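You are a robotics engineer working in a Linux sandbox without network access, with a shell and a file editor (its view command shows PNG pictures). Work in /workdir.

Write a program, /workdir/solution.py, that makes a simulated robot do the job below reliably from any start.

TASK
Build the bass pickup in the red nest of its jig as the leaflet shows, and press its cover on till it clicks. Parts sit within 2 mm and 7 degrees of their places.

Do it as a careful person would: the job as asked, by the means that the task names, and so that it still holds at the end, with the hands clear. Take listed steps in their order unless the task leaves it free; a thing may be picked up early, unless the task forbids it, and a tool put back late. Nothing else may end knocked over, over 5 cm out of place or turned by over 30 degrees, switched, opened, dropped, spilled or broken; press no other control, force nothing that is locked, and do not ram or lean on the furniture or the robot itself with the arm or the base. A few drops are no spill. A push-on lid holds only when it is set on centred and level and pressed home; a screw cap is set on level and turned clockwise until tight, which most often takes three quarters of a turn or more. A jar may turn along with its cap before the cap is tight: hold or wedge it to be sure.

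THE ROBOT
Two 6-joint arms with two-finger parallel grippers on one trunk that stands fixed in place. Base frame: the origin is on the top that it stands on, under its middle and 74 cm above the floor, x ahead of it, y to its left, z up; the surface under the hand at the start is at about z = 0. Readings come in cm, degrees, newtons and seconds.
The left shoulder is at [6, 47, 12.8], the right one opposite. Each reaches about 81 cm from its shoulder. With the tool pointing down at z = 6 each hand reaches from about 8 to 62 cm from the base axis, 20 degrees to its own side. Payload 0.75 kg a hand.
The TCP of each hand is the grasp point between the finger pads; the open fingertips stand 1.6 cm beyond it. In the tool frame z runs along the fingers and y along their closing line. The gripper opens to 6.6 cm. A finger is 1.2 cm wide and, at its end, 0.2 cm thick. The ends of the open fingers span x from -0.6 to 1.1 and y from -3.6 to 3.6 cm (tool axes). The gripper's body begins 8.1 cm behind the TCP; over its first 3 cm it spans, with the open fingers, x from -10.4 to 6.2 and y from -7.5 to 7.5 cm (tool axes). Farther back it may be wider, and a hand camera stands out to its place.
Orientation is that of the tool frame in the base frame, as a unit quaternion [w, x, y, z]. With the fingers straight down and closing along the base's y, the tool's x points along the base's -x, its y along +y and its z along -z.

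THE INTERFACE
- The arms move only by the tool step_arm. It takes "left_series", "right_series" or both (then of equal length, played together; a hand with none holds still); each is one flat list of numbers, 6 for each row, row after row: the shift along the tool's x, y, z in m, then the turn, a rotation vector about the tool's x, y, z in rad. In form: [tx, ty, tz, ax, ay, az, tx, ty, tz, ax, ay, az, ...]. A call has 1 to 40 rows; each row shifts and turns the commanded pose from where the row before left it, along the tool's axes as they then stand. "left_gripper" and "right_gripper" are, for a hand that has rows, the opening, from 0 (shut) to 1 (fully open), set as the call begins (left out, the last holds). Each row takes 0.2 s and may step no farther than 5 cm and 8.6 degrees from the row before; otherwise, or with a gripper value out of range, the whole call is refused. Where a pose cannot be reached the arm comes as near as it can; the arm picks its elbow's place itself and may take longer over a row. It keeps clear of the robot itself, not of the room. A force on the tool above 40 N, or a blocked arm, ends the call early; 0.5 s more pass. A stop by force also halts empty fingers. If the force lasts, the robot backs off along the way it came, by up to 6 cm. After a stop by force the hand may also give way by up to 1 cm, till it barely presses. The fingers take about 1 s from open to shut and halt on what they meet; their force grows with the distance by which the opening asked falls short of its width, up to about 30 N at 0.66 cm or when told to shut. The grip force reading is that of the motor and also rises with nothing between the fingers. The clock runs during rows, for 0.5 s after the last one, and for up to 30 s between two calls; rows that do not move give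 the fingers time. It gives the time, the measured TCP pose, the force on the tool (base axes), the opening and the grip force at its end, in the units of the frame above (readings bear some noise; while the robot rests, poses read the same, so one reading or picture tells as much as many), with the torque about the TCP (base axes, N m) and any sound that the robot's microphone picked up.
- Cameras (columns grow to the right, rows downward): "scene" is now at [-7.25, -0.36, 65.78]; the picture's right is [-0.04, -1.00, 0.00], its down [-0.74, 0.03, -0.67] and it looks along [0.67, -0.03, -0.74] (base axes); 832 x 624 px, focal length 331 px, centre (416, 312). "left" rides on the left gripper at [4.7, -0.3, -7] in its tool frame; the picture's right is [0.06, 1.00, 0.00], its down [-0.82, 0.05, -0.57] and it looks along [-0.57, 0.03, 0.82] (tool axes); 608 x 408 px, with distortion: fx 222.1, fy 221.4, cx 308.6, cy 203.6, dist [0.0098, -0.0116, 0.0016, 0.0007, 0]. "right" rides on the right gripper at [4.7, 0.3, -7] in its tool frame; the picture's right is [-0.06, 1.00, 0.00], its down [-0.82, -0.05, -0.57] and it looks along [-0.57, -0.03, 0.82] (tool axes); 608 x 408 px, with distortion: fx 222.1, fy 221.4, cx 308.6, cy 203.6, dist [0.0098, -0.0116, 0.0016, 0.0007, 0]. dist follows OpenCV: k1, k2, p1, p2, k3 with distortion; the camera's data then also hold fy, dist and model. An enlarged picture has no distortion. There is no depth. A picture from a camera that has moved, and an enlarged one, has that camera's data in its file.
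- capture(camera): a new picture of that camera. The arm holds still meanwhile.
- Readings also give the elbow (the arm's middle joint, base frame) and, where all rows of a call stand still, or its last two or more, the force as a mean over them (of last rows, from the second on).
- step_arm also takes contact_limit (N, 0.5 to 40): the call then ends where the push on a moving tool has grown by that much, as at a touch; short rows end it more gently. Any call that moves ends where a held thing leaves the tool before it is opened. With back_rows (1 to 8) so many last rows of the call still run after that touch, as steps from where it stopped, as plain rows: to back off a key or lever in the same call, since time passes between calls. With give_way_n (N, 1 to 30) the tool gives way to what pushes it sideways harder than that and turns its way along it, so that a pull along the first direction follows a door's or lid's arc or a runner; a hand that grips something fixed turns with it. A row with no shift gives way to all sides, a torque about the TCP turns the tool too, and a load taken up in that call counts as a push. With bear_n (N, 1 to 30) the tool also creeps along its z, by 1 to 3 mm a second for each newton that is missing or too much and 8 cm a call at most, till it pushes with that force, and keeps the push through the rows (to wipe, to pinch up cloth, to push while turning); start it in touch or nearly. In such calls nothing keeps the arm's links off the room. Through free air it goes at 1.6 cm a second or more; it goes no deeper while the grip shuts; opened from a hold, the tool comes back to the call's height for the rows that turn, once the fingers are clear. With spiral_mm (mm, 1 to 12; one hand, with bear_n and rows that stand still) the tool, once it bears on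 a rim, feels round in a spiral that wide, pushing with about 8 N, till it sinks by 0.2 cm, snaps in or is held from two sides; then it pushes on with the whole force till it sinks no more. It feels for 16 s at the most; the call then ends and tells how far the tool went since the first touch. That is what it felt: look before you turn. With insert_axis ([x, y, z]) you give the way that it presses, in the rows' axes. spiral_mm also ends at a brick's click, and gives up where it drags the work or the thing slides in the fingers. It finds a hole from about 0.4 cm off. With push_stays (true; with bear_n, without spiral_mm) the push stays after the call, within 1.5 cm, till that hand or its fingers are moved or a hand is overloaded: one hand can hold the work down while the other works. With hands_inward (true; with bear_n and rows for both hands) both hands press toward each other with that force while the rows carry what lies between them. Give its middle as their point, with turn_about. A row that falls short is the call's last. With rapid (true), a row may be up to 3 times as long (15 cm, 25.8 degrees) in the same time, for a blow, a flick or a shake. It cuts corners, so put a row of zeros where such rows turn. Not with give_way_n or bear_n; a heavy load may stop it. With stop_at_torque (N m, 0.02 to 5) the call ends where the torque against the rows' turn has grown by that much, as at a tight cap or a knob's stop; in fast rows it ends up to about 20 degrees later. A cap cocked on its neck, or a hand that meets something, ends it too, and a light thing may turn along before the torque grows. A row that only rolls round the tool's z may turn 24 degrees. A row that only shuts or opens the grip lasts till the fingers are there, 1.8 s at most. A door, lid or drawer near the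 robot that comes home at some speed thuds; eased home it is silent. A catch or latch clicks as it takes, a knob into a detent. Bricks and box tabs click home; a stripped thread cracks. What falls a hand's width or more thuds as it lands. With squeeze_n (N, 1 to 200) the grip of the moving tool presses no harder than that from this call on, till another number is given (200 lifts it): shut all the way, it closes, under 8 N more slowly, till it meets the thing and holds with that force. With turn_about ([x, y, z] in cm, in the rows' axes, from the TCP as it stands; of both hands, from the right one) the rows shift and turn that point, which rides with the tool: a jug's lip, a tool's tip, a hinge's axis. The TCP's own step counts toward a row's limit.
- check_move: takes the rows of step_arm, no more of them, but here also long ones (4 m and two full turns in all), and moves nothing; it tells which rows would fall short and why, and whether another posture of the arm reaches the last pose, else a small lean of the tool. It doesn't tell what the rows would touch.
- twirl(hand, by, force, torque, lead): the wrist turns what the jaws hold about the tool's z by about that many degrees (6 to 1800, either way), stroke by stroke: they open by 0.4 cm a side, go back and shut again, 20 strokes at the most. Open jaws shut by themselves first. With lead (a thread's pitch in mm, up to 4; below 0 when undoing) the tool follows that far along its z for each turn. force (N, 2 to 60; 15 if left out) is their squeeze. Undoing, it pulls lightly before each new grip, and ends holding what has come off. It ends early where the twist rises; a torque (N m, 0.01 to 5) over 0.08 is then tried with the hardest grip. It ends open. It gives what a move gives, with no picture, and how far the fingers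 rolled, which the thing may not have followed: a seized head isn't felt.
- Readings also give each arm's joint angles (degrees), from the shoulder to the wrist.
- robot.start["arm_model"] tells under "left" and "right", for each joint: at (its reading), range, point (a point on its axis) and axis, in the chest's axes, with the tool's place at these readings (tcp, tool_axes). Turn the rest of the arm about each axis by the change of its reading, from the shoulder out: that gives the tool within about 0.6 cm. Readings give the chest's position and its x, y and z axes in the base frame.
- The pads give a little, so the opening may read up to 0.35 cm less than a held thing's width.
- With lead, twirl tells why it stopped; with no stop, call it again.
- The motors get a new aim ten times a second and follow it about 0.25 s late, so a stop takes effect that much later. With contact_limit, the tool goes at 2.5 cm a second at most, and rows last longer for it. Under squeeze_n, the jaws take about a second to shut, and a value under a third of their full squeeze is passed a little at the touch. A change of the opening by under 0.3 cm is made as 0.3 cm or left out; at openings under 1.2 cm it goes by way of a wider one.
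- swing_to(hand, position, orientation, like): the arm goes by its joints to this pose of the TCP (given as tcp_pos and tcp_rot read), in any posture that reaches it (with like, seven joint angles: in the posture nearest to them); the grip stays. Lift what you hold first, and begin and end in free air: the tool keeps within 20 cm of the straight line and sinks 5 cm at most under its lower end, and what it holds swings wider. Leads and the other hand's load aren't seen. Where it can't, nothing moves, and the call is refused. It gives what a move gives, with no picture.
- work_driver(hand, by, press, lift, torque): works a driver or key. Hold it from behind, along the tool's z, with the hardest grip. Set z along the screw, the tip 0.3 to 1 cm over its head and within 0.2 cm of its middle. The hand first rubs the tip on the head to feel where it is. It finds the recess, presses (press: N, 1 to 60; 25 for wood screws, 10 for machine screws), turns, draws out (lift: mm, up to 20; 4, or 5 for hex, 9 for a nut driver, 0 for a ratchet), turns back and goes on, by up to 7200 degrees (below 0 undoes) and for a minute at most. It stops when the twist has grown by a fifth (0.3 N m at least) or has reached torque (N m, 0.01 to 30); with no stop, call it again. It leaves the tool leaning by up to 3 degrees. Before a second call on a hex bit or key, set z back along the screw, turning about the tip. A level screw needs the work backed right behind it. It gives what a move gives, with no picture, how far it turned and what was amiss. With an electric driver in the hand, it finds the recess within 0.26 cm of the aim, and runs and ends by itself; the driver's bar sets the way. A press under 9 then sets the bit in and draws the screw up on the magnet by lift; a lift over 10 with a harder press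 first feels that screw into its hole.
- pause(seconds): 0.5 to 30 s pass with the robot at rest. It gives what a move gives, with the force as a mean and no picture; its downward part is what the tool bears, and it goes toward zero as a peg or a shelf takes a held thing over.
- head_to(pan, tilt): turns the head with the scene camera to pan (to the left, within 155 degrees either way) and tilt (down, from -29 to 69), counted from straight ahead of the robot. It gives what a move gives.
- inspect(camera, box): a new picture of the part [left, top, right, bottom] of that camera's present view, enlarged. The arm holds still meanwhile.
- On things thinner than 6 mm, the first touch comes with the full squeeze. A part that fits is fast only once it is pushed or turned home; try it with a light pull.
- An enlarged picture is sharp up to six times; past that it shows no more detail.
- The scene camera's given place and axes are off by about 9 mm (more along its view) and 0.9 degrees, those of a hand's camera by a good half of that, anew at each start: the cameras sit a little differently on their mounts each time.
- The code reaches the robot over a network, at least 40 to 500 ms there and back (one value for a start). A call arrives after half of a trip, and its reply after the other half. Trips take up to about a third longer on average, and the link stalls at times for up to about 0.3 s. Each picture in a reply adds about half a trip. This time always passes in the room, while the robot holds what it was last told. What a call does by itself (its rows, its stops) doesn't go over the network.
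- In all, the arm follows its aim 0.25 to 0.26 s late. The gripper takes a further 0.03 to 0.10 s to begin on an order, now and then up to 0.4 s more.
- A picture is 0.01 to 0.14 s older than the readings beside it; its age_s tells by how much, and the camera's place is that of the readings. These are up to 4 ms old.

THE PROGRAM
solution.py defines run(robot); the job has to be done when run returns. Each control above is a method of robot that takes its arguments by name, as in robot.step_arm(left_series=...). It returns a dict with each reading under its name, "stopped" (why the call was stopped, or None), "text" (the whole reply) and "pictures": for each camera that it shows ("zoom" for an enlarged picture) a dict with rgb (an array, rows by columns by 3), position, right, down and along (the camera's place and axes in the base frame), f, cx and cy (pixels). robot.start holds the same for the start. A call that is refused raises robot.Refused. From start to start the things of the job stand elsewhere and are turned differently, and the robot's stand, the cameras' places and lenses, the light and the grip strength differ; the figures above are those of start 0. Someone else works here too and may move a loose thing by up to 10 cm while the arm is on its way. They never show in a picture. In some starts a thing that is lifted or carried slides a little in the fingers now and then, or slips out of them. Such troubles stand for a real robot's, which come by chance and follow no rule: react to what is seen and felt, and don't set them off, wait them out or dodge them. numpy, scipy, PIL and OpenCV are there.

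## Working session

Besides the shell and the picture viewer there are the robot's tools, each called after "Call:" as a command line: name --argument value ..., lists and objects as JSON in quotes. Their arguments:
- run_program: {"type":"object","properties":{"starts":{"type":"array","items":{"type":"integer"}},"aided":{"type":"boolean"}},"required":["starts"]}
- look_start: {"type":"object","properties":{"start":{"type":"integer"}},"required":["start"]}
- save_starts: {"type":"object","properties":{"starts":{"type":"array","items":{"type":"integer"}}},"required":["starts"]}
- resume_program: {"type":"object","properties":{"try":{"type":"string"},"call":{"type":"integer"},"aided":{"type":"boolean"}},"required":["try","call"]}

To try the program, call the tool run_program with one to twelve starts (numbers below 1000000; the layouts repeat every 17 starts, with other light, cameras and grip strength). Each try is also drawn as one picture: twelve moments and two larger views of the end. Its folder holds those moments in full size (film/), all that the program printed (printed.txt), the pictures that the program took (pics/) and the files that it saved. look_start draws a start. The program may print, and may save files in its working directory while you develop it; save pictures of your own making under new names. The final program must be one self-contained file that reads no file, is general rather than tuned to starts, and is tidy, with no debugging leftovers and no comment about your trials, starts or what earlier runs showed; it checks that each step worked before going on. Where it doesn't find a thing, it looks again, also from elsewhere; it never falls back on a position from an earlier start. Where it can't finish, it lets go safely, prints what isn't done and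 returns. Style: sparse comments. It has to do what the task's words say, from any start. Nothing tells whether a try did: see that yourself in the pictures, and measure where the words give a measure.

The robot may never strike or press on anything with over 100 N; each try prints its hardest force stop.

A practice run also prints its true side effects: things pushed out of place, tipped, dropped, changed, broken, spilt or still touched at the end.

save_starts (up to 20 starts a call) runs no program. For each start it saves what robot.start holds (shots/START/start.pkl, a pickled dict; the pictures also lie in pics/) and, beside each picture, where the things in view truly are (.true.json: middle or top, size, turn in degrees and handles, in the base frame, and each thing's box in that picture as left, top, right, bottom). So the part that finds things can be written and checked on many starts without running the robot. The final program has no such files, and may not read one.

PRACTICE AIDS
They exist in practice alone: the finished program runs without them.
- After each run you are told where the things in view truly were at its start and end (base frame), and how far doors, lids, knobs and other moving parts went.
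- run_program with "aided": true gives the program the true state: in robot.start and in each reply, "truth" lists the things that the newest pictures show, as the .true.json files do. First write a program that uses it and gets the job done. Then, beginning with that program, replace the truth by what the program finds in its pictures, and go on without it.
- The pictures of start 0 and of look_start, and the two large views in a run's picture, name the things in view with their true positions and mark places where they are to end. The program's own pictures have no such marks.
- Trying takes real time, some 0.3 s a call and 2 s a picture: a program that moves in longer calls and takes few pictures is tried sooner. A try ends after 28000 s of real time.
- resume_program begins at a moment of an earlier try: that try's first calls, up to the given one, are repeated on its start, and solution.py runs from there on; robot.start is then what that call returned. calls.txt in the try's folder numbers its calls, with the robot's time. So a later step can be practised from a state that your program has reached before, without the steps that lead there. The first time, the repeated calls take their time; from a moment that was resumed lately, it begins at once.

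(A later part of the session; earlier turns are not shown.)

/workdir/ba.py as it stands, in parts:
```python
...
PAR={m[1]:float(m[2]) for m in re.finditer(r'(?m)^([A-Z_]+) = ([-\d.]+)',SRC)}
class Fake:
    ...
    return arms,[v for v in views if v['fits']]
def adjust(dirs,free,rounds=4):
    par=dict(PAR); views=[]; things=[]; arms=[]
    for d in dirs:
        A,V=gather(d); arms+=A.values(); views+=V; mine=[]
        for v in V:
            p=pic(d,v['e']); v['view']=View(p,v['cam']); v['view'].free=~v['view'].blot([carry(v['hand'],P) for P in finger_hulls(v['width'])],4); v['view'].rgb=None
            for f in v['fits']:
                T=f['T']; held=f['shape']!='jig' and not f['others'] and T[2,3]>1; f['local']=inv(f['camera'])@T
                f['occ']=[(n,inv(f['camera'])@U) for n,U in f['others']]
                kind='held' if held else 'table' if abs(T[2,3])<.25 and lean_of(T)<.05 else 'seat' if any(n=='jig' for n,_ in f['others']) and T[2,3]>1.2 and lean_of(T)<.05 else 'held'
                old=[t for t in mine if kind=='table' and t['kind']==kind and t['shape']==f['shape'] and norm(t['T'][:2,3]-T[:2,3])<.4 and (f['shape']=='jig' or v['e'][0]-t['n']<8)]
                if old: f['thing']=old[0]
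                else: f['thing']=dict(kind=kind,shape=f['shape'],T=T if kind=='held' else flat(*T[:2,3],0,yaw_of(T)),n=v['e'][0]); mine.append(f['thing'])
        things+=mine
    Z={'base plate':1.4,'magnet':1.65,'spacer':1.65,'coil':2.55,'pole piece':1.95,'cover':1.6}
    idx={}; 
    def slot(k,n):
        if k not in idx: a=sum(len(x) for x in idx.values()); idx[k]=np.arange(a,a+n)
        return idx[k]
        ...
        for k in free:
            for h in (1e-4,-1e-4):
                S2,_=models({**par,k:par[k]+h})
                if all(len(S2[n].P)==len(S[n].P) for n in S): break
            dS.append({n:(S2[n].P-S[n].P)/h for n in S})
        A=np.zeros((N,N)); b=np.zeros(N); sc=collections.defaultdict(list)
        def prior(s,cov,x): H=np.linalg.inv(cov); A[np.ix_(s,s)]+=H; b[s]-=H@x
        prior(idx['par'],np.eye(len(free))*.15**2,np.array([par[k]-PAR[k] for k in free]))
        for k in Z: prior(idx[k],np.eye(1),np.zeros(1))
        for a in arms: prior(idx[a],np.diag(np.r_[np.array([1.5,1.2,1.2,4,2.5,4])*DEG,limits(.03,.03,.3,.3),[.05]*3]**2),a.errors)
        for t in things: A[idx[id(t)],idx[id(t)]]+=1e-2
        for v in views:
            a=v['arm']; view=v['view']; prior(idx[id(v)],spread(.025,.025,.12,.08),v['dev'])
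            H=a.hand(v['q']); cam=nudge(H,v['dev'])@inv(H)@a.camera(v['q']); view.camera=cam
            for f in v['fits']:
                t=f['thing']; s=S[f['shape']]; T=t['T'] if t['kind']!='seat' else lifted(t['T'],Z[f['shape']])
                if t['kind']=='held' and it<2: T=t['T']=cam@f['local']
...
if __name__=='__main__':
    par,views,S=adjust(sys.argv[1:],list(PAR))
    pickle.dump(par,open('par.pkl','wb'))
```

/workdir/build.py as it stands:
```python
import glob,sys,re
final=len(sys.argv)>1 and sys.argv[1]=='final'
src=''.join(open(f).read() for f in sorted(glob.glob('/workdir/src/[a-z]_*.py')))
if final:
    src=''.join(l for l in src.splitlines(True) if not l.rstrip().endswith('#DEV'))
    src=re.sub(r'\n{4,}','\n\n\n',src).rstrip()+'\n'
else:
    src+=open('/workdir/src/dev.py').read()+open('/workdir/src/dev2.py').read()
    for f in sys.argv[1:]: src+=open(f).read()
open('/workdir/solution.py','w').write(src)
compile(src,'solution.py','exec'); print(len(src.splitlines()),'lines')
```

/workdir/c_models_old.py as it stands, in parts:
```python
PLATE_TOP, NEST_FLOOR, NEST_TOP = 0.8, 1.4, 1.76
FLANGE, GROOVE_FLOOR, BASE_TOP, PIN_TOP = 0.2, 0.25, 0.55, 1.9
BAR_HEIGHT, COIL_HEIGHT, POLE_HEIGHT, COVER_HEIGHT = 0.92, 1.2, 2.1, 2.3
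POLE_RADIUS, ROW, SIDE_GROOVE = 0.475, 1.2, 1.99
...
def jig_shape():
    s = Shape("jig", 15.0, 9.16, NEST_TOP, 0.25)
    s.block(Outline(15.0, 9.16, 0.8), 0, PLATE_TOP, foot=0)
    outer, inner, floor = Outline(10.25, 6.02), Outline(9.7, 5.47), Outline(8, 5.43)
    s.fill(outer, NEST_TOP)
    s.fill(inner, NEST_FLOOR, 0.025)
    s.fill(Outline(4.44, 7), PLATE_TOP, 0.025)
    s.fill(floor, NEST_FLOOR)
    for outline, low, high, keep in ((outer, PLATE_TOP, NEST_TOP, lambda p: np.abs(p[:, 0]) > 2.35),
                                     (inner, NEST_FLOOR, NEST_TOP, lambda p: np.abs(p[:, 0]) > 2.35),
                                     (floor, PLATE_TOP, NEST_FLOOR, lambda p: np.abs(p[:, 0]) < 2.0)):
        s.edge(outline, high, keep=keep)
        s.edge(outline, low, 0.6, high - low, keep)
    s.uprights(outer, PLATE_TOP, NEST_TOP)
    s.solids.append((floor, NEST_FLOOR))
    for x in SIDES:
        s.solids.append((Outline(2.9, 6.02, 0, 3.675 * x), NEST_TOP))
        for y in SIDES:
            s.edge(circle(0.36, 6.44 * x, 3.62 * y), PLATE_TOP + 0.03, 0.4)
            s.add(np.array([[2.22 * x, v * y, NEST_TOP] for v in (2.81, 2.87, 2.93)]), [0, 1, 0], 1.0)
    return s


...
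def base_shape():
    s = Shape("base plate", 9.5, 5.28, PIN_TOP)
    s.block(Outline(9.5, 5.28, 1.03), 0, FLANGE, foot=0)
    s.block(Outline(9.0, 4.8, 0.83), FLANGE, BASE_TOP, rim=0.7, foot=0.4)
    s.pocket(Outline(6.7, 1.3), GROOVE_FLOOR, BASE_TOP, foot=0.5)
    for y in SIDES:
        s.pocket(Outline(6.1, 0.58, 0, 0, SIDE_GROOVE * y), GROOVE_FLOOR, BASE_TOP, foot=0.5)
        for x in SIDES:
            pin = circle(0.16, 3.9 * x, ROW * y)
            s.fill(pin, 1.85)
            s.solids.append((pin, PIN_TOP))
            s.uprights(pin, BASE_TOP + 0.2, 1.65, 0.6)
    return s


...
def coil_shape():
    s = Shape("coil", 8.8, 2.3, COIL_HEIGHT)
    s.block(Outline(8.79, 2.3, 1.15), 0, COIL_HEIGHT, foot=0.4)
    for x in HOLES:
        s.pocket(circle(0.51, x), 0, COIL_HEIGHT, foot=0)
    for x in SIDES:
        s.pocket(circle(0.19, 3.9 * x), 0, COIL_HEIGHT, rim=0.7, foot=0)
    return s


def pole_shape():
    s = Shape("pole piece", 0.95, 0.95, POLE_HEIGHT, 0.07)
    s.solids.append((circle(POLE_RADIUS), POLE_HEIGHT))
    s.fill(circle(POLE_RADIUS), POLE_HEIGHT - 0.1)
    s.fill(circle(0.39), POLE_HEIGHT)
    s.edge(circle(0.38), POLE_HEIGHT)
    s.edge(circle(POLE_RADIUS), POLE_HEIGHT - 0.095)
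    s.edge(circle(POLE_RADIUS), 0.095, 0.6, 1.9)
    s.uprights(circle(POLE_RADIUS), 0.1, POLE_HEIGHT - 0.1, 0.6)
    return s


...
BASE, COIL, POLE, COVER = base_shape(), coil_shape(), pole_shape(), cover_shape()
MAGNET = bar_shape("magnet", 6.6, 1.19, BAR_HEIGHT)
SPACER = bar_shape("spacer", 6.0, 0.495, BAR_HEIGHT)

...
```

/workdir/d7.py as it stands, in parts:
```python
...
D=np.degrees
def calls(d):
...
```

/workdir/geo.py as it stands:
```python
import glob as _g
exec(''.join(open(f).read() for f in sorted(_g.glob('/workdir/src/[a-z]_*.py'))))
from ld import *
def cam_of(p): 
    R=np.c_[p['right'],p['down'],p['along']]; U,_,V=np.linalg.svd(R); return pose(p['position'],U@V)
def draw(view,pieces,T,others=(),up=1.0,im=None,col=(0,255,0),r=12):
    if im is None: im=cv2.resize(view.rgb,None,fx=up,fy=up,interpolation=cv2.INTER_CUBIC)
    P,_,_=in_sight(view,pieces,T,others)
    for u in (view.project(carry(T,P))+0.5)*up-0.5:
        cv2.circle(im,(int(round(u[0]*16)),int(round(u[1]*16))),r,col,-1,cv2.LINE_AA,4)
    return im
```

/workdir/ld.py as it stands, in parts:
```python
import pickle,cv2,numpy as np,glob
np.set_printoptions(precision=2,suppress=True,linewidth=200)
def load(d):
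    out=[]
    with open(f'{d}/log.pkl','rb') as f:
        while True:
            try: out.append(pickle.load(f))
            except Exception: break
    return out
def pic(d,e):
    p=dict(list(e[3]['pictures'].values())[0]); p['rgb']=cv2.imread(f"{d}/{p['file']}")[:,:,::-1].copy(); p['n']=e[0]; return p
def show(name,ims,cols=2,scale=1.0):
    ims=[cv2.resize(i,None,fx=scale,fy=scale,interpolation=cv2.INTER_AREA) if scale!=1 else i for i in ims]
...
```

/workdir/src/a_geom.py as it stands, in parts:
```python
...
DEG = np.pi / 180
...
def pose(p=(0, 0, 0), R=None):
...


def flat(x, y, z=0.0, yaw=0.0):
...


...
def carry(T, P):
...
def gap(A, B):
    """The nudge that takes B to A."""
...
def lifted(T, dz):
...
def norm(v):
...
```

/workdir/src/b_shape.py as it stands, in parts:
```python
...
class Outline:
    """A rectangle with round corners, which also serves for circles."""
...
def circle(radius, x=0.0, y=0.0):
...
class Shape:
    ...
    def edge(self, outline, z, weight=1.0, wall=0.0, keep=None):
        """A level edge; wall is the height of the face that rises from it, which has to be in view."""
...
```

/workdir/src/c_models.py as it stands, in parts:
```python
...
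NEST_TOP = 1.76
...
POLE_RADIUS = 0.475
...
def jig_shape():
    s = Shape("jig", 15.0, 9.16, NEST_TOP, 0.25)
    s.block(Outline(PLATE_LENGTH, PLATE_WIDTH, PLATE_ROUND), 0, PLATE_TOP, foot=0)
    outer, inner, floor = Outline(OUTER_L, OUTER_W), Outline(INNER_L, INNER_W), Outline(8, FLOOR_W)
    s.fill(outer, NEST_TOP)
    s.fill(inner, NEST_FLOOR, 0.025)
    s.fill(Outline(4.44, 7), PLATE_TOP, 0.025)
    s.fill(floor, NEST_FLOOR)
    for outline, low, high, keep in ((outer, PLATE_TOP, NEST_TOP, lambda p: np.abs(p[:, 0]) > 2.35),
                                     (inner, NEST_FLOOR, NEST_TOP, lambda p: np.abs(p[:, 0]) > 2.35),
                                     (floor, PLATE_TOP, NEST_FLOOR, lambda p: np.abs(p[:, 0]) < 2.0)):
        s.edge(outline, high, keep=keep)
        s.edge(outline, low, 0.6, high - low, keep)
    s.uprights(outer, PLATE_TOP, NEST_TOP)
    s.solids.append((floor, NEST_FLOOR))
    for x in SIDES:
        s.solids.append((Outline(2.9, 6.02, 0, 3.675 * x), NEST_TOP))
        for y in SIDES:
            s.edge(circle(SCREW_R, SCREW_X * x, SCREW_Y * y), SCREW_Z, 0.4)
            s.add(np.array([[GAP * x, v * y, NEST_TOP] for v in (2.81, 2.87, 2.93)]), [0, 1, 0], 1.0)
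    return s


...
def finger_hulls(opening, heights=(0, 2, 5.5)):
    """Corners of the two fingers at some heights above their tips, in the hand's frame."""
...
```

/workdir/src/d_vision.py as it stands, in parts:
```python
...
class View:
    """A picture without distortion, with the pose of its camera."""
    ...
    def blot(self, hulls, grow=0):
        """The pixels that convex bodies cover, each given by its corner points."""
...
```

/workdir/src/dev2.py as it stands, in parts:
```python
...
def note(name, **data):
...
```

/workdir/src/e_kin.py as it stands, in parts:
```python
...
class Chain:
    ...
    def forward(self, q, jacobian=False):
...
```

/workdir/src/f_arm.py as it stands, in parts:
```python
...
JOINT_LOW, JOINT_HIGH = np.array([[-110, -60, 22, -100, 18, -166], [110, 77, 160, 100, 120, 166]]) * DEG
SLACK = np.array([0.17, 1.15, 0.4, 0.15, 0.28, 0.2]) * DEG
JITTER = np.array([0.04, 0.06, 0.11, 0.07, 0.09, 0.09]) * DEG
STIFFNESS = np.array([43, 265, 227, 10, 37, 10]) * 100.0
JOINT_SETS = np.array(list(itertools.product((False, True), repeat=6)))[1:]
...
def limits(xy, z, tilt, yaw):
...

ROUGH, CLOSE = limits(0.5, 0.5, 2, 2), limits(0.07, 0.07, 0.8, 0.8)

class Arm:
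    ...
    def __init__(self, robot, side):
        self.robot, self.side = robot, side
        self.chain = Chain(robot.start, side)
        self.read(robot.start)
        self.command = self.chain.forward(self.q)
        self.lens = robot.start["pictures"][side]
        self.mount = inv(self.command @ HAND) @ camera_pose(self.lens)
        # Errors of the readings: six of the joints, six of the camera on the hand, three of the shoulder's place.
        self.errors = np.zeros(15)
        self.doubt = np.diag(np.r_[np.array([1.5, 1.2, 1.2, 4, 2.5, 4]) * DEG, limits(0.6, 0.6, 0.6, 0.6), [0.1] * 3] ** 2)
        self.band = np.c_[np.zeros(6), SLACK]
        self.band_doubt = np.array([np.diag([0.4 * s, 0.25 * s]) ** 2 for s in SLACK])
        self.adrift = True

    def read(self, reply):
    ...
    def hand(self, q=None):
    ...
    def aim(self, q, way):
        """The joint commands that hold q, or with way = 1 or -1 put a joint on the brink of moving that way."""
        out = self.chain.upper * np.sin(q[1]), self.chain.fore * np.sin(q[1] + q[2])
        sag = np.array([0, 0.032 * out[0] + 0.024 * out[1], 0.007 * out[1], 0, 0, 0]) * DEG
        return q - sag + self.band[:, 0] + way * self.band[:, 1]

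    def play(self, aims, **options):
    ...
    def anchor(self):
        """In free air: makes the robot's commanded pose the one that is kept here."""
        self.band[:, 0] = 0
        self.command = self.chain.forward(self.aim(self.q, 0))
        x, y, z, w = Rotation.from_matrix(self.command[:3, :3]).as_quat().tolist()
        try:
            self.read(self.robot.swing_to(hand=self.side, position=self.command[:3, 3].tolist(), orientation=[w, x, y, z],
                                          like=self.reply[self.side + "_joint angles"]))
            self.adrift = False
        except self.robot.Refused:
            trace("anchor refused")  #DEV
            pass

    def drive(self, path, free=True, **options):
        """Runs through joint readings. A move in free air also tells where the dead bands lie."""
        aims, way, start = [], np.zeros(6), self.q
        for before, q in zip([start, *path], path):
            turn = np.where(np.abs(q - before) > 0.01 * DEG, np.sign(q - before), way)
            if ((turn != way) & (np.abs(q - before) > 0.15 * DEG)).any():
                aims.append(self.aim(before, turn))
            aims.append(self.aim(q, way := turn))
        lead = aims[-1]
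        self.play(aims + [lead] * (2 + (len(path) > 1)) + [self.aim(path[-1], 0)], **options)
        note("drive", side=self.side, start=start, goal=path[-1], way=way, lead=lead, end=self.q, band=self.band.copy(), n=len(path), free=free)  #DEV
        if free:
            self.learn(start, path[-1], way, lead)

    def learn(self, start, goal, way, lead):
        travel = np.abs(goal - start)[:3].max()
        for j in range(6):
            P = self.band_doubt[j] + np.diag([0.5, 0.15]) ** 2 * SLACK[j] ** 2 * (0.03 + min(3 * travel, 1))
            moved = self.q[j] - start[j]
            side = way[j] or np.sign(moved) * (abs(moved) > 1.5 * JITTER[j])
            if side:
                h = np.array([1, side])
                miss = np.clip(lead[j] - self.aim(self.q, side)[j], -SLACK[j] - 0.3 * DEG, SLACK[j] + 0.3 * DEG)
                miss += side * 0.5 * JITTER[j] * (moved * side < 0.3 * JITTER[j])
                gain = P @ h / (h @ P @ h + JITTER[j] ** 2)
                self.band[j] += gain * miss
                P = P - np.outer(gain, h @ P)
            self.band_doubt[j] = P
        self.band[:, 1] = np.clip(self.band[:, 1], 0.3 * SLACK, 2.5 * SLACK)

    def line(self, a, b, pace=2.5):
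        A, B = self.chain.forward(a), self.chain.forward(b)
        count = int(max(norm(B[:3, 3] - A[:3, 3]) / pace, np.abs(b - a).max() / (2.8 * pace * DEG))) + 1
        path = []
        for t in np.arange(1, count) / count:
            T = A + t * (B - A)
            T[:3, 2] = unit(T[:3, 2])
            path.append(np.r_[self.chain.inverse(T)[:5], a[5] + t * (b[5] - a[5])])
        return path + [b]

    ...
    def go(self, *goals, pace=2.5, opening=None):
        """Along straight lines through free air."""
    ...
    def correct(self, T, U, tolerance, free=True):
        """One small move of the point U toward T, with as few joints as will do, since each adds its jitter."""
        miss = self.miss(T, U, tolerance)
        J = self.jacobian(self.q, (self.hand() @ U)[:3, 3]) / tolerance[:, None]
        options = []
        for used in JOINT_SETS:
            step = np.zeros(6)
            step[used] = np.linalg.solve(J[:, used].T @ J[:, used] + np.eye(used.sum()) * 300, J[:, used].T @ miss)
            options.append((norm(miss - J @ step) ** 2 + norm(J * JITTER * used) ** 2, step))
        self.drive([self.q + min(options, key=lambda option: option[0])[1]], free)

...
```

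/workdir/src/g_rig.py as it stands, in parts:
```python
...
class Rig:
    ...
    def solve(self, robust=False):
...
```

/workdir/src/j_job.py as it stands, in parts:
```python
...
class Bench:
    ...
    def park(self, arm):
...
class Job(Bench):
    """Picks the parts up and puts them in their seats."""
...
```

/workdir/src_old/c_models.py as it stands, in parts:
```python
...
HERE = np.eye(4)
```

```bash
cd /workdir && sed -i 's/^MAG_H = .*/MAG_H = 0.9/; s/^BAR_HEIGHT = .*/BAR_HEIGHT = 0.9/' src/c_models.py && python3 - <<'E'
s=open('/workdir/ba.py').read()
s=s.replace("norm(t['T'][:2,3]-T[:2,3])<.4 and (f['shape']=='jig' or v['e'][0]-t['n']<8)]","(f['shape']=='jig' or norm(t['T'][:2,3]-T[:2,3])<.4 and v['e'][0]-t['n']<8)]")
s=s.replace("kind='held' if held else","kind='table' if f['shape']=='jig' else 'held' if held else")
s=s.replace("for k in Z: prior(idx[k],np.eye(1),np.zeros(1))","for k in Z: prior(idx[k],np.eye(1)*.02**2,np.array([Z[k]-Z0[k]]))").replace("    idx={}; ","    Z0=dict(Z); idx={}; ")
s=s.replace("list(PAR))","[k for k in PAR if k not in ('MAG_H','BAR_HEIGHT','COIL_HEIGHT','POLE_HEIGHT','ROW','PIN_TOP','BASE_TOP')])").replace("rounds=4","rounds=6")
open('/workdir/ba.py','w').write(s)
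E
python3 ba.py runs/009_start0 | grep -v "0.150$"
```

```text
0 {'jig': 0.88, 'base plate': 0.813, 'magnet': 0.877, 'spacer': 0.899, 'coil': 0.781, 'pole piece': 0.741}
1 {'jig': 0.88, 'base plate': 0.814, 'magnet': 0.876, 'spacer': 0.901, 'coil': 0.781, 'pole piece': 0.746}
2 {'jig': 0.88, 'base plate': 0.813, 'magnet': 0.876, 'spacer': 0.902, 'coil': 0.782, 'pole piece': 0.746}
3 {'jig': 0.889, 'base plate': 0.829, 'magnet': 0.873, 'spacer': 0.909, 'coil': 0.787, 'pole piece': 0.783}
4 {'jig': 0.89, 'base plate': 0.828, 'magnet': 0.878, 'spacer': 0.91, 'coil': 0.79, 'pole piece': 0.795}
5 {'jig': 0.89, 'base plate': 0.828, 'magnet': 0.883, 'spacer': 0.911, 'coil': 0.79, 'pole piece': 0.798}
6 {'jig': 0.89, 'base plate': 0.83, 'magnet': 0.885, 'spacer': 0.912, 'coil': 0.791, 'pole piece': 0.798}
7 {'jig': 0.887, 'base plate': 0.831, 'magnet': 0.897, 'spacer': 0.913, 'coil': 0.791, 'pole piece': 0.797}
PLATE_LENGTH        15.000 ->  14.925 +- 0.017
PLATE_WIDTH          9.160 ->   9.102 +- 0.010
PLATE_ROUND          0.800 ->   0.770 +- 0.009
PLATE_TOP            0.800 ->   0.749 +- 0.024
NEST_FLOOR           1.400 ->   1.363 +- 0.025
NEST_TOP             1.760 ->   1.697 +- 0.024
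OUTER_L             10.250 ->  10.206 +- 0.012
OUTER_W              6.020 ->   5.992 +- 0.007
INNER_L              9.700 ->   9.658 +- 0.011
INNER_W              5.470 ->   5.452 +- 0.007
FLOOR_W              5.430 ->   5.398 +- 0.008
GAP                  2.220 ->   2.207 +- 0.004
SCREW_X              6.440 ->   6.414 +- 0.008
SCREW_Y              3.620 ->   3.607 +- 0.005
SCREW_R              0.360 ->   0.363 +- 0.002
SCREW_Z              0.830 ->   0.782 +- 0.025
BASE_L               9.500 ->   9.467 +- 0.021
BASE_W               5.280 ->   5.254 +- 0.012
BASE_R               1.030 ->   1.004 +- 0.008
FLANGE               0.200 ->   0.244 +- 0.008
STEP_L               9.000 ->   8.989 +- 0.020
STEP_W               4.800 ->   4.761 +- 0.011
STEP_R               0.830 ->   0.823 +- 0.011
GROOVE_FLOOR         0.250 ->   0.255 +- 0.013
MID_L                6.700 ->   6.693 +- 0.017
MID_W                1.300 ->   1.282 +- 0.005
SIDE_L               6.100 ->   6.090 +- 0.016
SIDE_W               0.580 ->   0.574 +- 0.003
SIDE_GROOVE          1.990 ->   1.988 +- 0.004
PIN_R                0.160 ->   0.159 +- 0.004
PIN_X                3.900 ->   3.908 +- 0.012
PIN_Y                1.200 ->   1.197 +- 0.006
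MAG_L                6.600 ->   6.524 +- 0.018
MAG_W                1.190 ->   1.157 +- 0.004
SPA_L                6.000 ->   5.967 +- 0.015
SPA_W                0.495 ->   0.501 +- 0.002
COIL_L               8.790 ->   8.782 +- 0.019
COIL_W               2.300 ->   2.297 +- 0.005
COIL_HOLE            0.510 ->   0.509 +- 0.001
PITCH                1.900 ->   1.903 +- 0.004
COIL_PIN_R           0.190 ->   0.195 +- 0.001
COIL_PIN_X           3.900 ->   3.904 +- 0.009
POLE_RADIUS          0.475 ->   0.474 +- 0.001
POLE_FACE            0.380 ->   0.389 +- 0.001
POLE_CHAMFER         0.095 ->   0.118 +- 0.002
{'base plate': (1.399, 0.014), 'magnet': (1.659, 0.018), 'spacer': (1.645, 0.019), 'coil': (2.532, 0.014), 'pole piece': (1.929, 0.018), 'cover': (1.6, 0.02)}
left [-0.37  0.21 -0.5  -0.19  0.6   0.37 -0.01  0.02 -0.02 -0.01 -0.19 -0.01  0.   -0.1  -0.08]
right [ 1.23  0.17  0.01 -4.66  0.88  1.54 -0.    0.02 -0.06 -0.18 -0.2  -0.03 -0.    0.1  -0.07]
dev sd [0.14 0.15 0.34 0.06 0.05 0.03]
jig [33.66 12.65]; base plate [19.81  5.27]; magnet [34.7  -4.23]; spacer [45.5  18.19]; spacer [ 16.12 -20.58]; coil [18.15 22.03]; coil [34.38 34.92]; pole piece [44.41 12.05]; pole piece [19.56 14.11]; pole piece [35.53 25.24]; pole piece [46.79  4.71]; pole piece [ 20.64 -21.69]; pole piece [ 38.22 -10.82]; pole piece [ 28.86 -16.13]; 
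```

```bash
cd /workdir && cp src/c_models.py c_models_param.py && cp c_models_old.py src/c_models.py && python3 - <<'E'
s=open('/workdir/src/c_models.py').read()
for a,b in [('0.8, 1.4, 1.76','0.76, 1.38, 1.71'),('= 0.2, 0.25, 0.55, 1.9','= 0.24, 0.25, 0.55, 1.9'),('= 0.92, 1.2, 2.1, 2.3','= 0.9, 1.2, 2.1, 2.3'),
 ('"jig", 15.0, 9.16','"jig", 14.93, 9.1'),('Outline(15.0, 9.16, 0.8)','Outline(14.93, 9.1, 0.77)'),('Outline(10.25, 6.02), Outline(9.7, 5.47), Outline(8, 5.43)','Outline(10.21, 5.99), Outline(9.66, 5.45), Outline(8, 5.4)'),
 ('Outline(4.44, 7)','Outline(4.42, 7)'),('Outline(2.9, 6.02, 0, 3.675 * x)','Outline(2.9, 6.0, 0, 3.66 * x)'),('6.44 * x, 3.62 * y','6.415 * x, 3.607 * y'),('[[2.22 * x, v * y, NEST_TOP] for v in (2.81, 2.87, 2.93)]','[[2.21 * x, v * y, NEST_TOP] for v in (2.8, 2.86, 2.92)]'),
 ('Outline(9.5, 5.28, 1.03)','Outline(9.48, 5.26, 1.0)'),('Outline(9.0, 4.8, 0.83)','Outline(9.0, 4.77, 0.82)'),('Outline(6.7, 1.3)','Outline(6.69, 1.28)'),('Outline(6.1, 0.58,','Outline(6.09, 0.575,'),
 ('circle(0.19, 3.9','circle(0.195, 3.9'),('s.edge(circle(0.38)','s.edge(circle(0.39)'),('POLE_HEIGHT - 0.095','POLE_HEIGHT - 0.115'),('circle(POLE_RADIUS), 0.095','circle(POLE_RADIUS), 0.115'),
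 ('"magnet", 6.6, 1.19','"magnet", 6.54, 1.16'),('"spacer", 6.0, 0.495','"spacer", 5.98, 0.5')]:
    assert a in s,a; s=s.replace(a,b)
open('/workdir/src/c_models.py','w').write(s)
E
cat > vf.py <<'E'
import sys
from geo import *
SH={x.name:x for x in list(globals().values()) if isinstance(x,Shape)}
d=sys.argv[1]; want=[int(a) for a in sys.argv[2:] if a.isdigit()]; L=load(d); ims=[]; im=None
for e in L:
    if e[1]=='inspect': last=e
    if e[1]=='note' and e[0] in want:
        if e[2]=='look':
            v=View(pic(d,last),e[3]['camera']); v.free=~v.blot([carry(e[3]['hand'],P) for P in finger_hulls(e[3]['width'])],4); im=cv2.resize(v.rgb,None,fx=1.3,fy=1.3,interpolation=cv2.INTER_CUBIC); ims.append(im); cv2.putText(im,str(e[0]),(5,20),0,.7,(255,255,0),2)
        if e[2]=='fit' and 'raw' not in sys.argv:
            v.camera=e[3]['camera']; draw(v,[(SH[e[3]['shape']],HERE)],e[3]['T'],[(SH[n],U) for n,U in e[3]['others']],1.3,im,(0,255,0) if e[3]['shape']!='jig' else (0,0,255))
show('a',ims,2)
E
python3 vf.py runs/009_start0 101 113 158 281 raw
```

```text
(no output)
```

View /workdir/v/a.png

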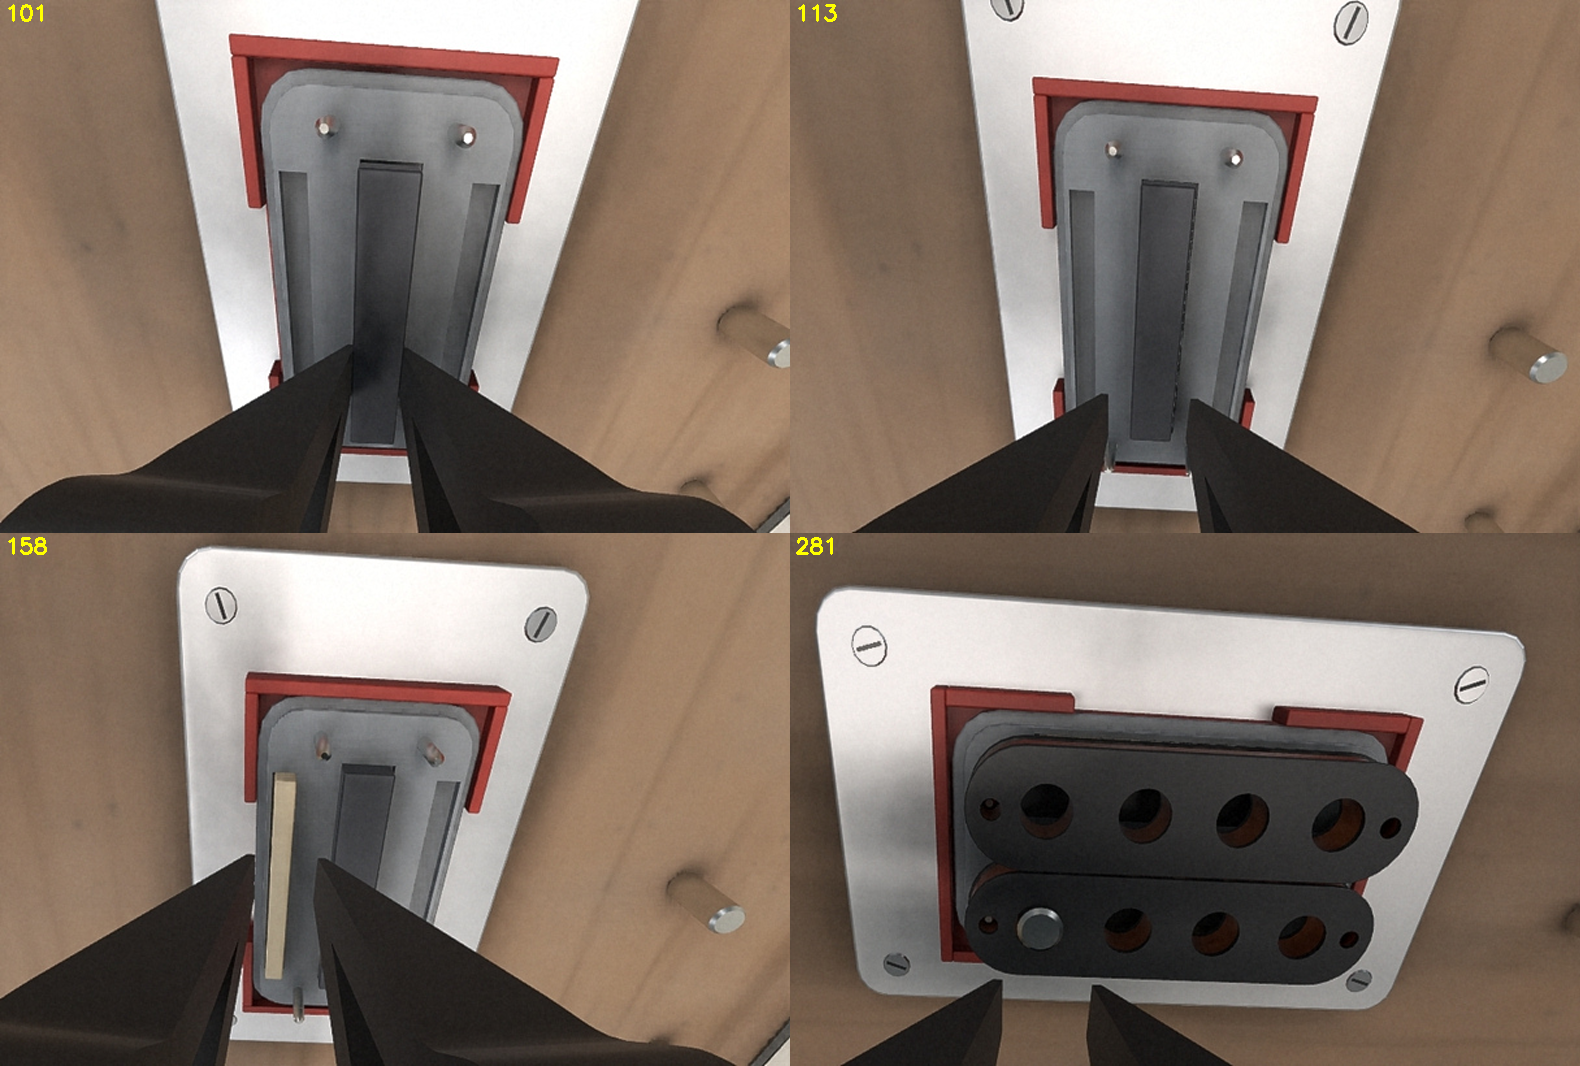

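```bash
cd /workdir && cat > d16.py <<'E'
from d7 import *
for d in sys.argv[1:]:
  X=calls(d)
  for h in ('left','right'):
    rows=[[] for _ in range(6)]
    for x in X:
        if x['h']!=h or len(x['cs'])<6 or x['q1'] is None: continue
        K=x['K']; q=x['q1']; cs=x['cs']; lead=cs[-2]
        if np.abs(cs[-2]-cs[-3]).max()>1e-3 or np.abs(cs[-1]-cs[-2]).max()<2e-3 or K.forward(q)[2,3]<6.5: continue
        k=len(cs)-2
        while k>0 and np.abs(cs[k]-lead).max()<1e-3: k-=1
        for j in range(6):
            m=D(lead[j]-cs[k,j]); tot=D(q[j]-x['q0'][j])
            if abs(m)>.25 and abs(tot)>.8 and np.sign(m)==np.sign(tot):
                o0,o1=K.upper*np.sin(q[1]),K.fore*np.sin(q[1]+q[2]); o2=K.hand*np.sin(q[1]+q[2]+q[4])
                rows[j].append((D(lead[j]-q[j]),np.sign(m),o0,o1,o2,D(q[2])))
    for j in range(6):
        R=np.array(rows[j])
        if len(R)<8: continue
        y,s,o0,o1,o2,el=R.T; ok=el>30
        F={1:np.c_[np.ones(len(y)),o0,o1,o2,s,s*o0],2:np.c_[np.ones(len(y)),o1,o2,s],4:np.c_[np.ones(len(y)),o2,s]}.get(j,np.c_[np.ones(len(y)),s])
        c=np.linalg.lstsq(F[ok],y[ok],rcond=None)[0]
        print(d[5:],h,j,len(y),np.round(c,4).tolist(),'sd %.2f'%np.std((y-F@c)[ok]))
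        if j==1 and 'v' in sys.argv[0:1]+['v']: print(np.round(R[np.lexsort((o0,s))][:,[1,2,3,4,5,0]],1)[::3].tolist())
E
python3 d16.py runs/009_start0
```

```text
009_start0 left 0 8 [-0.0972, 0.0333] sd 0.19
009_start0 left 1 26 [-0.2854, -0.0228, -0.0171, 0.0046, 0.7009, 0.0166] sd 0.12
[[-1.0, 5.3, 26.2, 7.1, 109.1, -1.6], [-1.0, 15.2, 28.2, -0.1, 80.4, -1.8], [-1.0, 17.2, 28.2, -0.4, 75.8, -2.0], [-1.0, 17.7, 28.6, -0.8, 72.5, -2.1], [1.0, 11.1, 29.3, 0.1, 81.1, -0.1], [1.0, 15.9, 27.5, 0.0, 82.0, -0.3], [1.0, 16.9, 27.7, -0.4, 79.0, 0.0], [1.0, 18.2, 28.0, -0.5, 74.5, -0.2], [1.0, 22.5, 29.2, -0.2, 55.4, -0.2]]
009_start0 left 2 22 [-0.6443, 0.005, 0.0106, 0.3253] sd 0.13
009_start0 left 4 28 [0.1797, -0.0098, 0.2024] sd 0.18
009_start0 left 5 11 [-0.0149, 0.1775] sd 0.18
009_start0 right 1 18 [-0.2398, 0.0088, -0.0319, -0.0162, 0.2473, 0.0647] sd 0.07
[[-1.0, -13.7, 29.8, 0.8, 109.4, -0.8], [-1.0, 16.9, 28.2, 7.1, 76.5, -2.4], [-1.0, 26.2, 29.8, 7.5, 38.2, -3.1], [-1.0, 28.1, 30.0, 7.7, 24.3, -2.5], [1.0, 26.0, 29.8, 0.6, 24.7, -0.3], [1.0, 27.9, 30.0, 7.4, 25.8, -0.8]]
009_start0 right 2 13 [-10.9913, 0.3494, 0.0633, 0.4371] sd 0.03
009_start0 right 4 21 [0.0637, -0.0263, 0.2889] sd 0.15
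009_start0 right 5 13 [-0.0941, 0.0782] sd 0.20
```

```bash
cd /workdir && python3 - <<'E'
s=open('src/f_arm.py').read()
def rep(a,b):
    global s
    assert a in s,a; s=s.replace(a,b)
rep('''SLACK = np.array([0.17, 1.15, 0.4, 0.15, 0.28, 0.2]) * DEG
JITTER = np.array([0.04, 0.06, 0.11, 0.07, 0.09, 0.09]) * DEG
''','''SLACK = np.array([0.14, 0.55, 0.36, 0.14, 0.22, 0.18]) * DEG
''')
rep('''        self.band = np.c_[np.zeros(6), SLACK]
        self.band_doubt = np.array([np.diag([0.4 * s, 0.25 * s]) ** 2 for s in SLACK])
''','''        # Per joint: lasting and passing shift of the dead band's middle, and its half width.
        self.band = np.c_[np.zeros((6, 2)), SLACK]
        self.band_doubt = np.array([np.diag([0.3 * s, 0, 0.25 * s]) ** 2 for s in SLACK])
''')
rep('''        return q - sag + self.band[:, 0] + way * self.band[:, 1]
''','''        return q - sag + self.band[:, 0] + self.band[:, 1] + way * (self.band[:, 2] + sag * [0, 0.42, 0, 0, 0, 0])

    def jitter(self):
        """How far each joint ends from its aim, as a rule."""
        return np.linalg.norm(np.linalg.solve(self.chain.forward(self.q, True)[1], np.diag(WANDER)), axis=1)
''')
rep('''ROUGH, CLOSE = limits(0.5, 0.5, 2, 2), limits(0.07, 0.07, 0.8, 0.8)''','''WANDER = limits(0.05, 0.05, 0.1, 0.1)
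STAY = [0]  #DEV''')
rep("        self.band[:, 0] = 0\n","")
rep("self.play(aims + [lead] * (2 + (len(path) > 1)) + [self.aim(path[-1], 0)], **options)","self.play(aims + [lead] * (2 + (len(path) > 1)) + [self.aim(path[-1], 0)] if not STAY[0] or len(path) > 1 else [lead, lead], **options)")
a=s.index("    def learn(");b=s.index("    def line(")
s=s[:a]+'''    def learn(self, start, goal, way, lead):
        travel, jitter = min(3 * np.abs(goal - start)[:3].max(), 1), self.jitter()
        fade = np.array([1, 0.7 - 0.5 * travel, 1])
        misses = lead - self.aim(self.q, way) + self.band[:, 1] * (1 - fade[1])
        self.band *= fade
        for j in range(6):
            P = self.band_doubt[j] * np.outer(fade, fade)
            P += np.diag([(0.03 + 0.1 * travel) * SLACK[j], np.sqrt(1 - fade[1] ** 2) * jitter[j], 0.01 * SLACK[j]]) ** 2
            if way[j]:
                h = np.array([1, 1, way[j]])
                stuck = (self.q[j] - start[j]) * way[j] < 0.2 * jitter[j]
                miss = misses[j] + way[j] * 0.6 * jitter[j] * stuck
                gain = P @ h / (h @ P @ h + (0.5 * jitter[j]) ** 2)
                self.band[j] += gain * np.clip(miss, -3 * jitter[j], 3 * jitter[j])
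                P -= np.outer(gain, h @ P)
            self.band_doubt[j] = P

'''+s[b:]
rep("        options = []\n        for used","        options, jitter = [], 0.7 * self.jitter()\n        for used")
rep("norm(J * JITTER * used)","norm(J * jitter * used)")
open('src/f_arm.py','w').write(s)
E
cat > src/e6.py <<'E'
def _run(robot):
    job=Job(robot); a,b=job.arms
    job.park(b); a.anchor(); rng=np.random.default_rng(0)
    tol=limits(.03,.08,.5,.3)
    for mode in (0,1,0,1):
        STAY[0]=mode
        for rep in range(9):
            H=flat(33+rng.normal(),10+rng.normal(),9,np.pi/2+rng.normal()*.2); a.go(lifted(H,1.5)); a.go(H); U=pose((0,0,-.4))
            T=H@U; E=[gap(a.hand()@U,T)]
            for k in range(4): a.correct(T,U,tol); E.append(gap(a.hand()@U,T))
            T=lifted(T,-.3); a.correct(T,U,limits(.035,.05,.8,.4)); E.append(gap(a.hand()@U,T))
            note('x',mode=mode,E=np.array(E),band=a.band.copy())
E
python3 build.py src/e6.py
cat > d15.py <<'E'
from d7 import *
f=lambda v:' '.join(f'{x:5.2f}' for x in v)
for d in sys.argv[1:]:
  L=load(d); X=[e[3] for e in L if e[1]=='note' and e[2]=='x']
  for m in sorted({x['mode'] for x in X}):
    E=np.array([x['E'] for x in X if x['mode']==m])*[10,10,10,57,57,57]; print(d,m,len(E))
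    for k in range(E.shape[1]): print('  ',k,'rms',f(np.sqrt((E[:,k]**2).mean(0))),'mean',f(E[:,k].mean(0)),'in',np.mean(np.abs(E[:,k,:2]).max(1)<.3).round(2))
  print(D(X[-1]['band']).T)
E
```

```text
1730 lines
```

Call:
run_program --starts '[0,17]' --aided true

```text
start 0: the program ran to its end; ended at 410 s after 255 calls; force stops 0; side effects: none; picture: runs/014_start0/film.png
truly, at the start (base frame, cm): pickup base plate middle [20.1, 5.5, 1.0], turned -66.0 degrees; bar magnet middle [35.1, -3.9, 0.5], turned -31.0 degrees; maple spacer middle [45.7, 18.6, 0.5], turned 144.0 degrees; wound coil middle [18.3, 22.3, 0.6], turned -168.0 degrees; maple spacer middle [16.4, -20.3, 0.5], turned 75.0 degrees; wound coil middle [34.4, 35.3, 0.6], turned -112.0 degrees; pole piece middle [47.1, 5.1, 1.1], turned -54.0 degrees; pole piece middle [20.9, -21.3, 1.1], turned 67.0 degrees; pole piece middle [38.4, -10.5, 1.1], turned -39.0 degrees; pole piece middle [29.1, -15.8, 1.1], turned -160.0 degrees; pole piece middle [35.7, 25.6, 1.1], turned -94.0 degrees; pole piece middle [62.0, -4.6, 1.1], turned 9.0 degrees; pole piece middle [44.7, 12.5, 1.1], turned -43.0 degrees; pole piece middle [19.8, 14.4, 1.1], turned 159.0 degrees; pickup cover middle [45.4, -4.9, 1.2], turned -103.0 degrees; leaflet middle [61.7, 21.7, 13.3], turned -92.0 degrees
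truly, at the end (base frame, cm): pickup base plate middle [20.1, 5.5, 1.0], turned -66.0 degrees; bar magnet middle [35.1, -3.9, 0.5], turned -31.0 degrees; maple spacer middle [45.7, 18.6, 0.5], turned 144.0 degrees; wound coil middle [18.3, 22.3, 0.6], turned -168.0 degrees; maple spacer middle [16.4, -20.3, 0.5], turned 75.0 degrees; wound coil middle [34.4, 35.3, 0.6], turned -112.0 degrees; pole piece middle [47.1, 5.1, 1.1], turned -54.0 degrees; pole piece middle [20.9, -21.3, 1.1], turned 67.0 degrees; pole piece middle [38.4, -10.5, 1.1], turned -39.0 degrees; pole piece middle [29.1, -15.8, 1.1], turned -160.0 degrees; pole piece middle [35.7, 25.6, 1.1], turned -94.0 degrees; pole piece middle [62.0, -4.6, 1.1], turned 9.0 degrees; pole piece middle [44.7, 12.5, 1.1], turned -43.0 degrees; pole piece middle [19.8, 14.4, 1.1], turned 159.0 degrees; pickup cover middle [45.4, -4.9, 1.2], turned -103.0 degrees; lower cross brace middle [34.9, -40.0, 0.8], turned 0.0 degrees
calls 256 real 244s cpu 2s

start 17: the program ran to its end; ended at 375 s after 255 calls; force stops 0; side effects: none; picture: runs/014_start17/film.png
truly, at the start (base frame, cm): pickup base plate middle [20.1, 5.5, 1.0], turned -66.0 degrees; bar magnet middle [35.1, -3.9, 0.5], turned -31.0 degrees; maple spacer middle [45.7, 18.6, 0.5], turned 144.0 degrees; wound coil middle [18.3, 22.3, 0.6], turned -168.0 degrees; maple spacer middle [16.4, -20.3, 0.5], turned 75.0 degrees; wound coil middle [34.4, 35.3, 0.6], turned -112.0 degrees; pole piece middle [47.1, 5.2, 1.1], turned -54.0 degrees; pole piece middle [20.9, -21.3, 1.1], turned 67.0 degrees; pole piece middle [38.4, -10.4, 1.1], turned -39.0 degrees; pole piece middle [29.1, -15.7, 1.1], turned -160.0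 degrees; pole piece middle [35.7, 25.6, 1.1], turned -94.0 degrees; pole piece middle [62.0, -4.6, 1.1], turned 9.0 degrees; pole piece middle [44.6, 12.5, 1.1], turned -43.0 degrees; pole piece middle [19.8, 14.4, 1.1], turned 159.0 degrees; pickup cover middle [45.4, -4.8, 1.2], turned -103.0 degrees; leaflet middle [61.6, 21.8, 13.3], turned -92.0 degrees
truly, at the end (base frame, cm): pickup base plate middle [20.1, 5.5, 1.0], turned -66.0 degrees; bar magnet middle [35.1, -3.9, 0.5], turned -31.0 degrees; maple spacer middle [45.7, 18.6, 0.5], turned 144.0 degrees; wound coil middle [18.3, 22.3, 0.6], turned -168.0 degrees; maple spacer middle [16.4, -20.3, 0.5], turned 75.0 degrees; wound coil middle [34.4, 35.3, 0.6], turned -112.0 degrees; pole piece middle [47.1, 5.2, 1.1], turned -54.0 degrees; pole piece middle [20.9, -21.3, 1.1], turned 67.0 degrees; pole piece middle [38.4, -10.4, 1.1], turned -39.0 degrees; pole piece middle [29.1, -15.7, 1.1], turned -160.0 degrees; pole piece middle [35.7, 25.6, 1.1], turned -94.0 degrees; pole piece middle [62.0, -4.6, 1.1], turned 9.0 degrees; pole piece middle [44.6, 12.5, 1.1], turned -43.0 degrees; pole piece middle [19.8, 14.4, 1.1], turned 159.0 degrees; pickup cover middle [45.4, -4.8, 1.2], turned -103.0 degrees; lower cross brace middle [34.9, -40.0, 0.8], turned 0.0 degrees
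calls 256 real 231s cpu 2s
```

```bash
cd /workdir && python3 d15.py runs/014_start0 runs/014_start17
```

```text
runs/014_start0 0 18
   0 rms  0.48  0.67  0.74  0.13  0.15  0.13 mean -0.01  0.12 -0.02  0.04 -0.00  0.06 in 0.06
   1 rms  0.33  0.37  0.52  0.18  0.13  0.15 mean -0.13  0.03  0.19 -0.01  0.02 -0.00 in 0.28
   2 rms  0.29  0.41  0.45  0.18  0.16  0.12 mean  0.08 -0.14  0.12 -0.04 -0.03 -0.03 in 0.33
   3 rms  0.19  0.33  0.47  0.14  0.15  0.10 mean  0.01 -0.07  0.19 -0.03 -0.01  0.02 in 0.33
   4 rms  0.23  0.29  0.68  0.16  0.14  0.11 mean  0.12 -0.08  0.34 -0.05 -0.03 -0.02 in 0.5
   5 rms  0.42  0.67  1.35  0.36  0.30  0.10 mean  0.00 -0.02 -0.09  0.24  0.20 -0.03 in 0.22
runs/014_start0 1 18
   0 rms  0.59  0.66  0.70  0.15  0.17  0.16 mean -0.23  0.28  0.07  0.05  0.06  0.03 in 0.17
   1 rms  0.65  0.51  0.72  0.19  0.16  0.13 mean -0.00  0.14 -0.31  0.00  0.02 -0.02 in 0.22
   2 rms  0.50  0.52  0.90  0.21  0.21  0.15 mean -0.10  0.01  0.30 -0.08  0.03 -0.03 in 0.22
   3 rms  0.44  0.45  0.66  0.21  0.18  0.10 mean  0.23  0.02  0.24 -0.07 -0.03 -0.01 in 0.17
   4 rms  0.59  0.52  0.45  0.21  0.14  0.13 mean  0.15 -0.02  0.09 -0.06 -0.01  0.06 in 0.17
   5 rms  0.36  0.65  1.06  0.25  0.27  0.15 mean -0.05 -0.20  0.08  0.14  0.21  0.02 in 0.28
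[[ 0.05 -0.08 -0.09 -0.17 -0.04  0.1 ]
 [ 0.   -0.08  0.02 -0.03  0.02  0.01]
 [ 0.14  0.5   0.36  0.1   0.21  0.13]]
runs/014_start17 0 18
   0 rms  0.92  0.62  0.68  0.14  0.14  0.12 mean  0.10  0.04  0.13  0.02 -0.01  0.01 in 0.17
   1 rms  0.41  0.51  0.42  0.19  0.15  0.16 mean -0.16 -0.09  0.07 -0.01  0.03 -0.02 in 0.17
   2 rms  0.41  0.51  0.54  0.20  0.22  0.11 mean -0.08  0.03 -0.01  0.01  0.03 -0.02 in 0.22
   3 rms  0.29  0.36  0.42  0.20  0.19  0.11 mean -0.04  0.04  0.18 -0.02  0.00  0.01 in 0.33
   4 rms  0.24  0.44  0.45  0.21  0.20  0.12 mean  0.09  0.01  0.16 -0.03 -0.02 -0.01 in 0.28
   5 rms  0.32  0.46  1.04  0.28  0.28  0.11 mean  0.07  0.02  0.14  0.21  0.16 -0.00 in 0.44
runs/014_start17 1 18
   0 rms  0.65  0.41  0.69  0.15  0.15  0.12 mean  0.10 -0.04  0.54 -0.07 -0.03 -0.01 in 0.17
   1 rms  0.47  0.53  0.53  0.16  0.21  0.13 mean -0.23  0.23 -0.13  0.04  0.07 -0.03 in 0.17
   2 rms  0.39  0.50  0.61  0.20  0.20  0.12 mean -0.22 -0.02  0.17 -0.04  0.06  0.01 in 0.22
   3 rms  0.58  0.64  0.53  0.25  0.25  0.16 mean  0.04 -0.22  0.26 -0.10  0.00  0.00 in 0.33
   4 rms  0.33  0.39  0.51  0.16  0.19  0.10 mean  0.00  0.03  0.14 -0.03  0.03 -0.04 in 0.5
   5 rms  0.50  0.40  0.97  0.30  0.27  0.11 mean  0.09  0.04 -0.04  0.23  0.20  0.08 in 0.22
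[[-0.01 -0.08 -0.17  0.06  0.   -0.04]
 [ 0.02 -0.12 -0.02  0.06  0.03  0.01]
 [ 0.11  0.53  0.3   0.13  0.21  0.14]]
```

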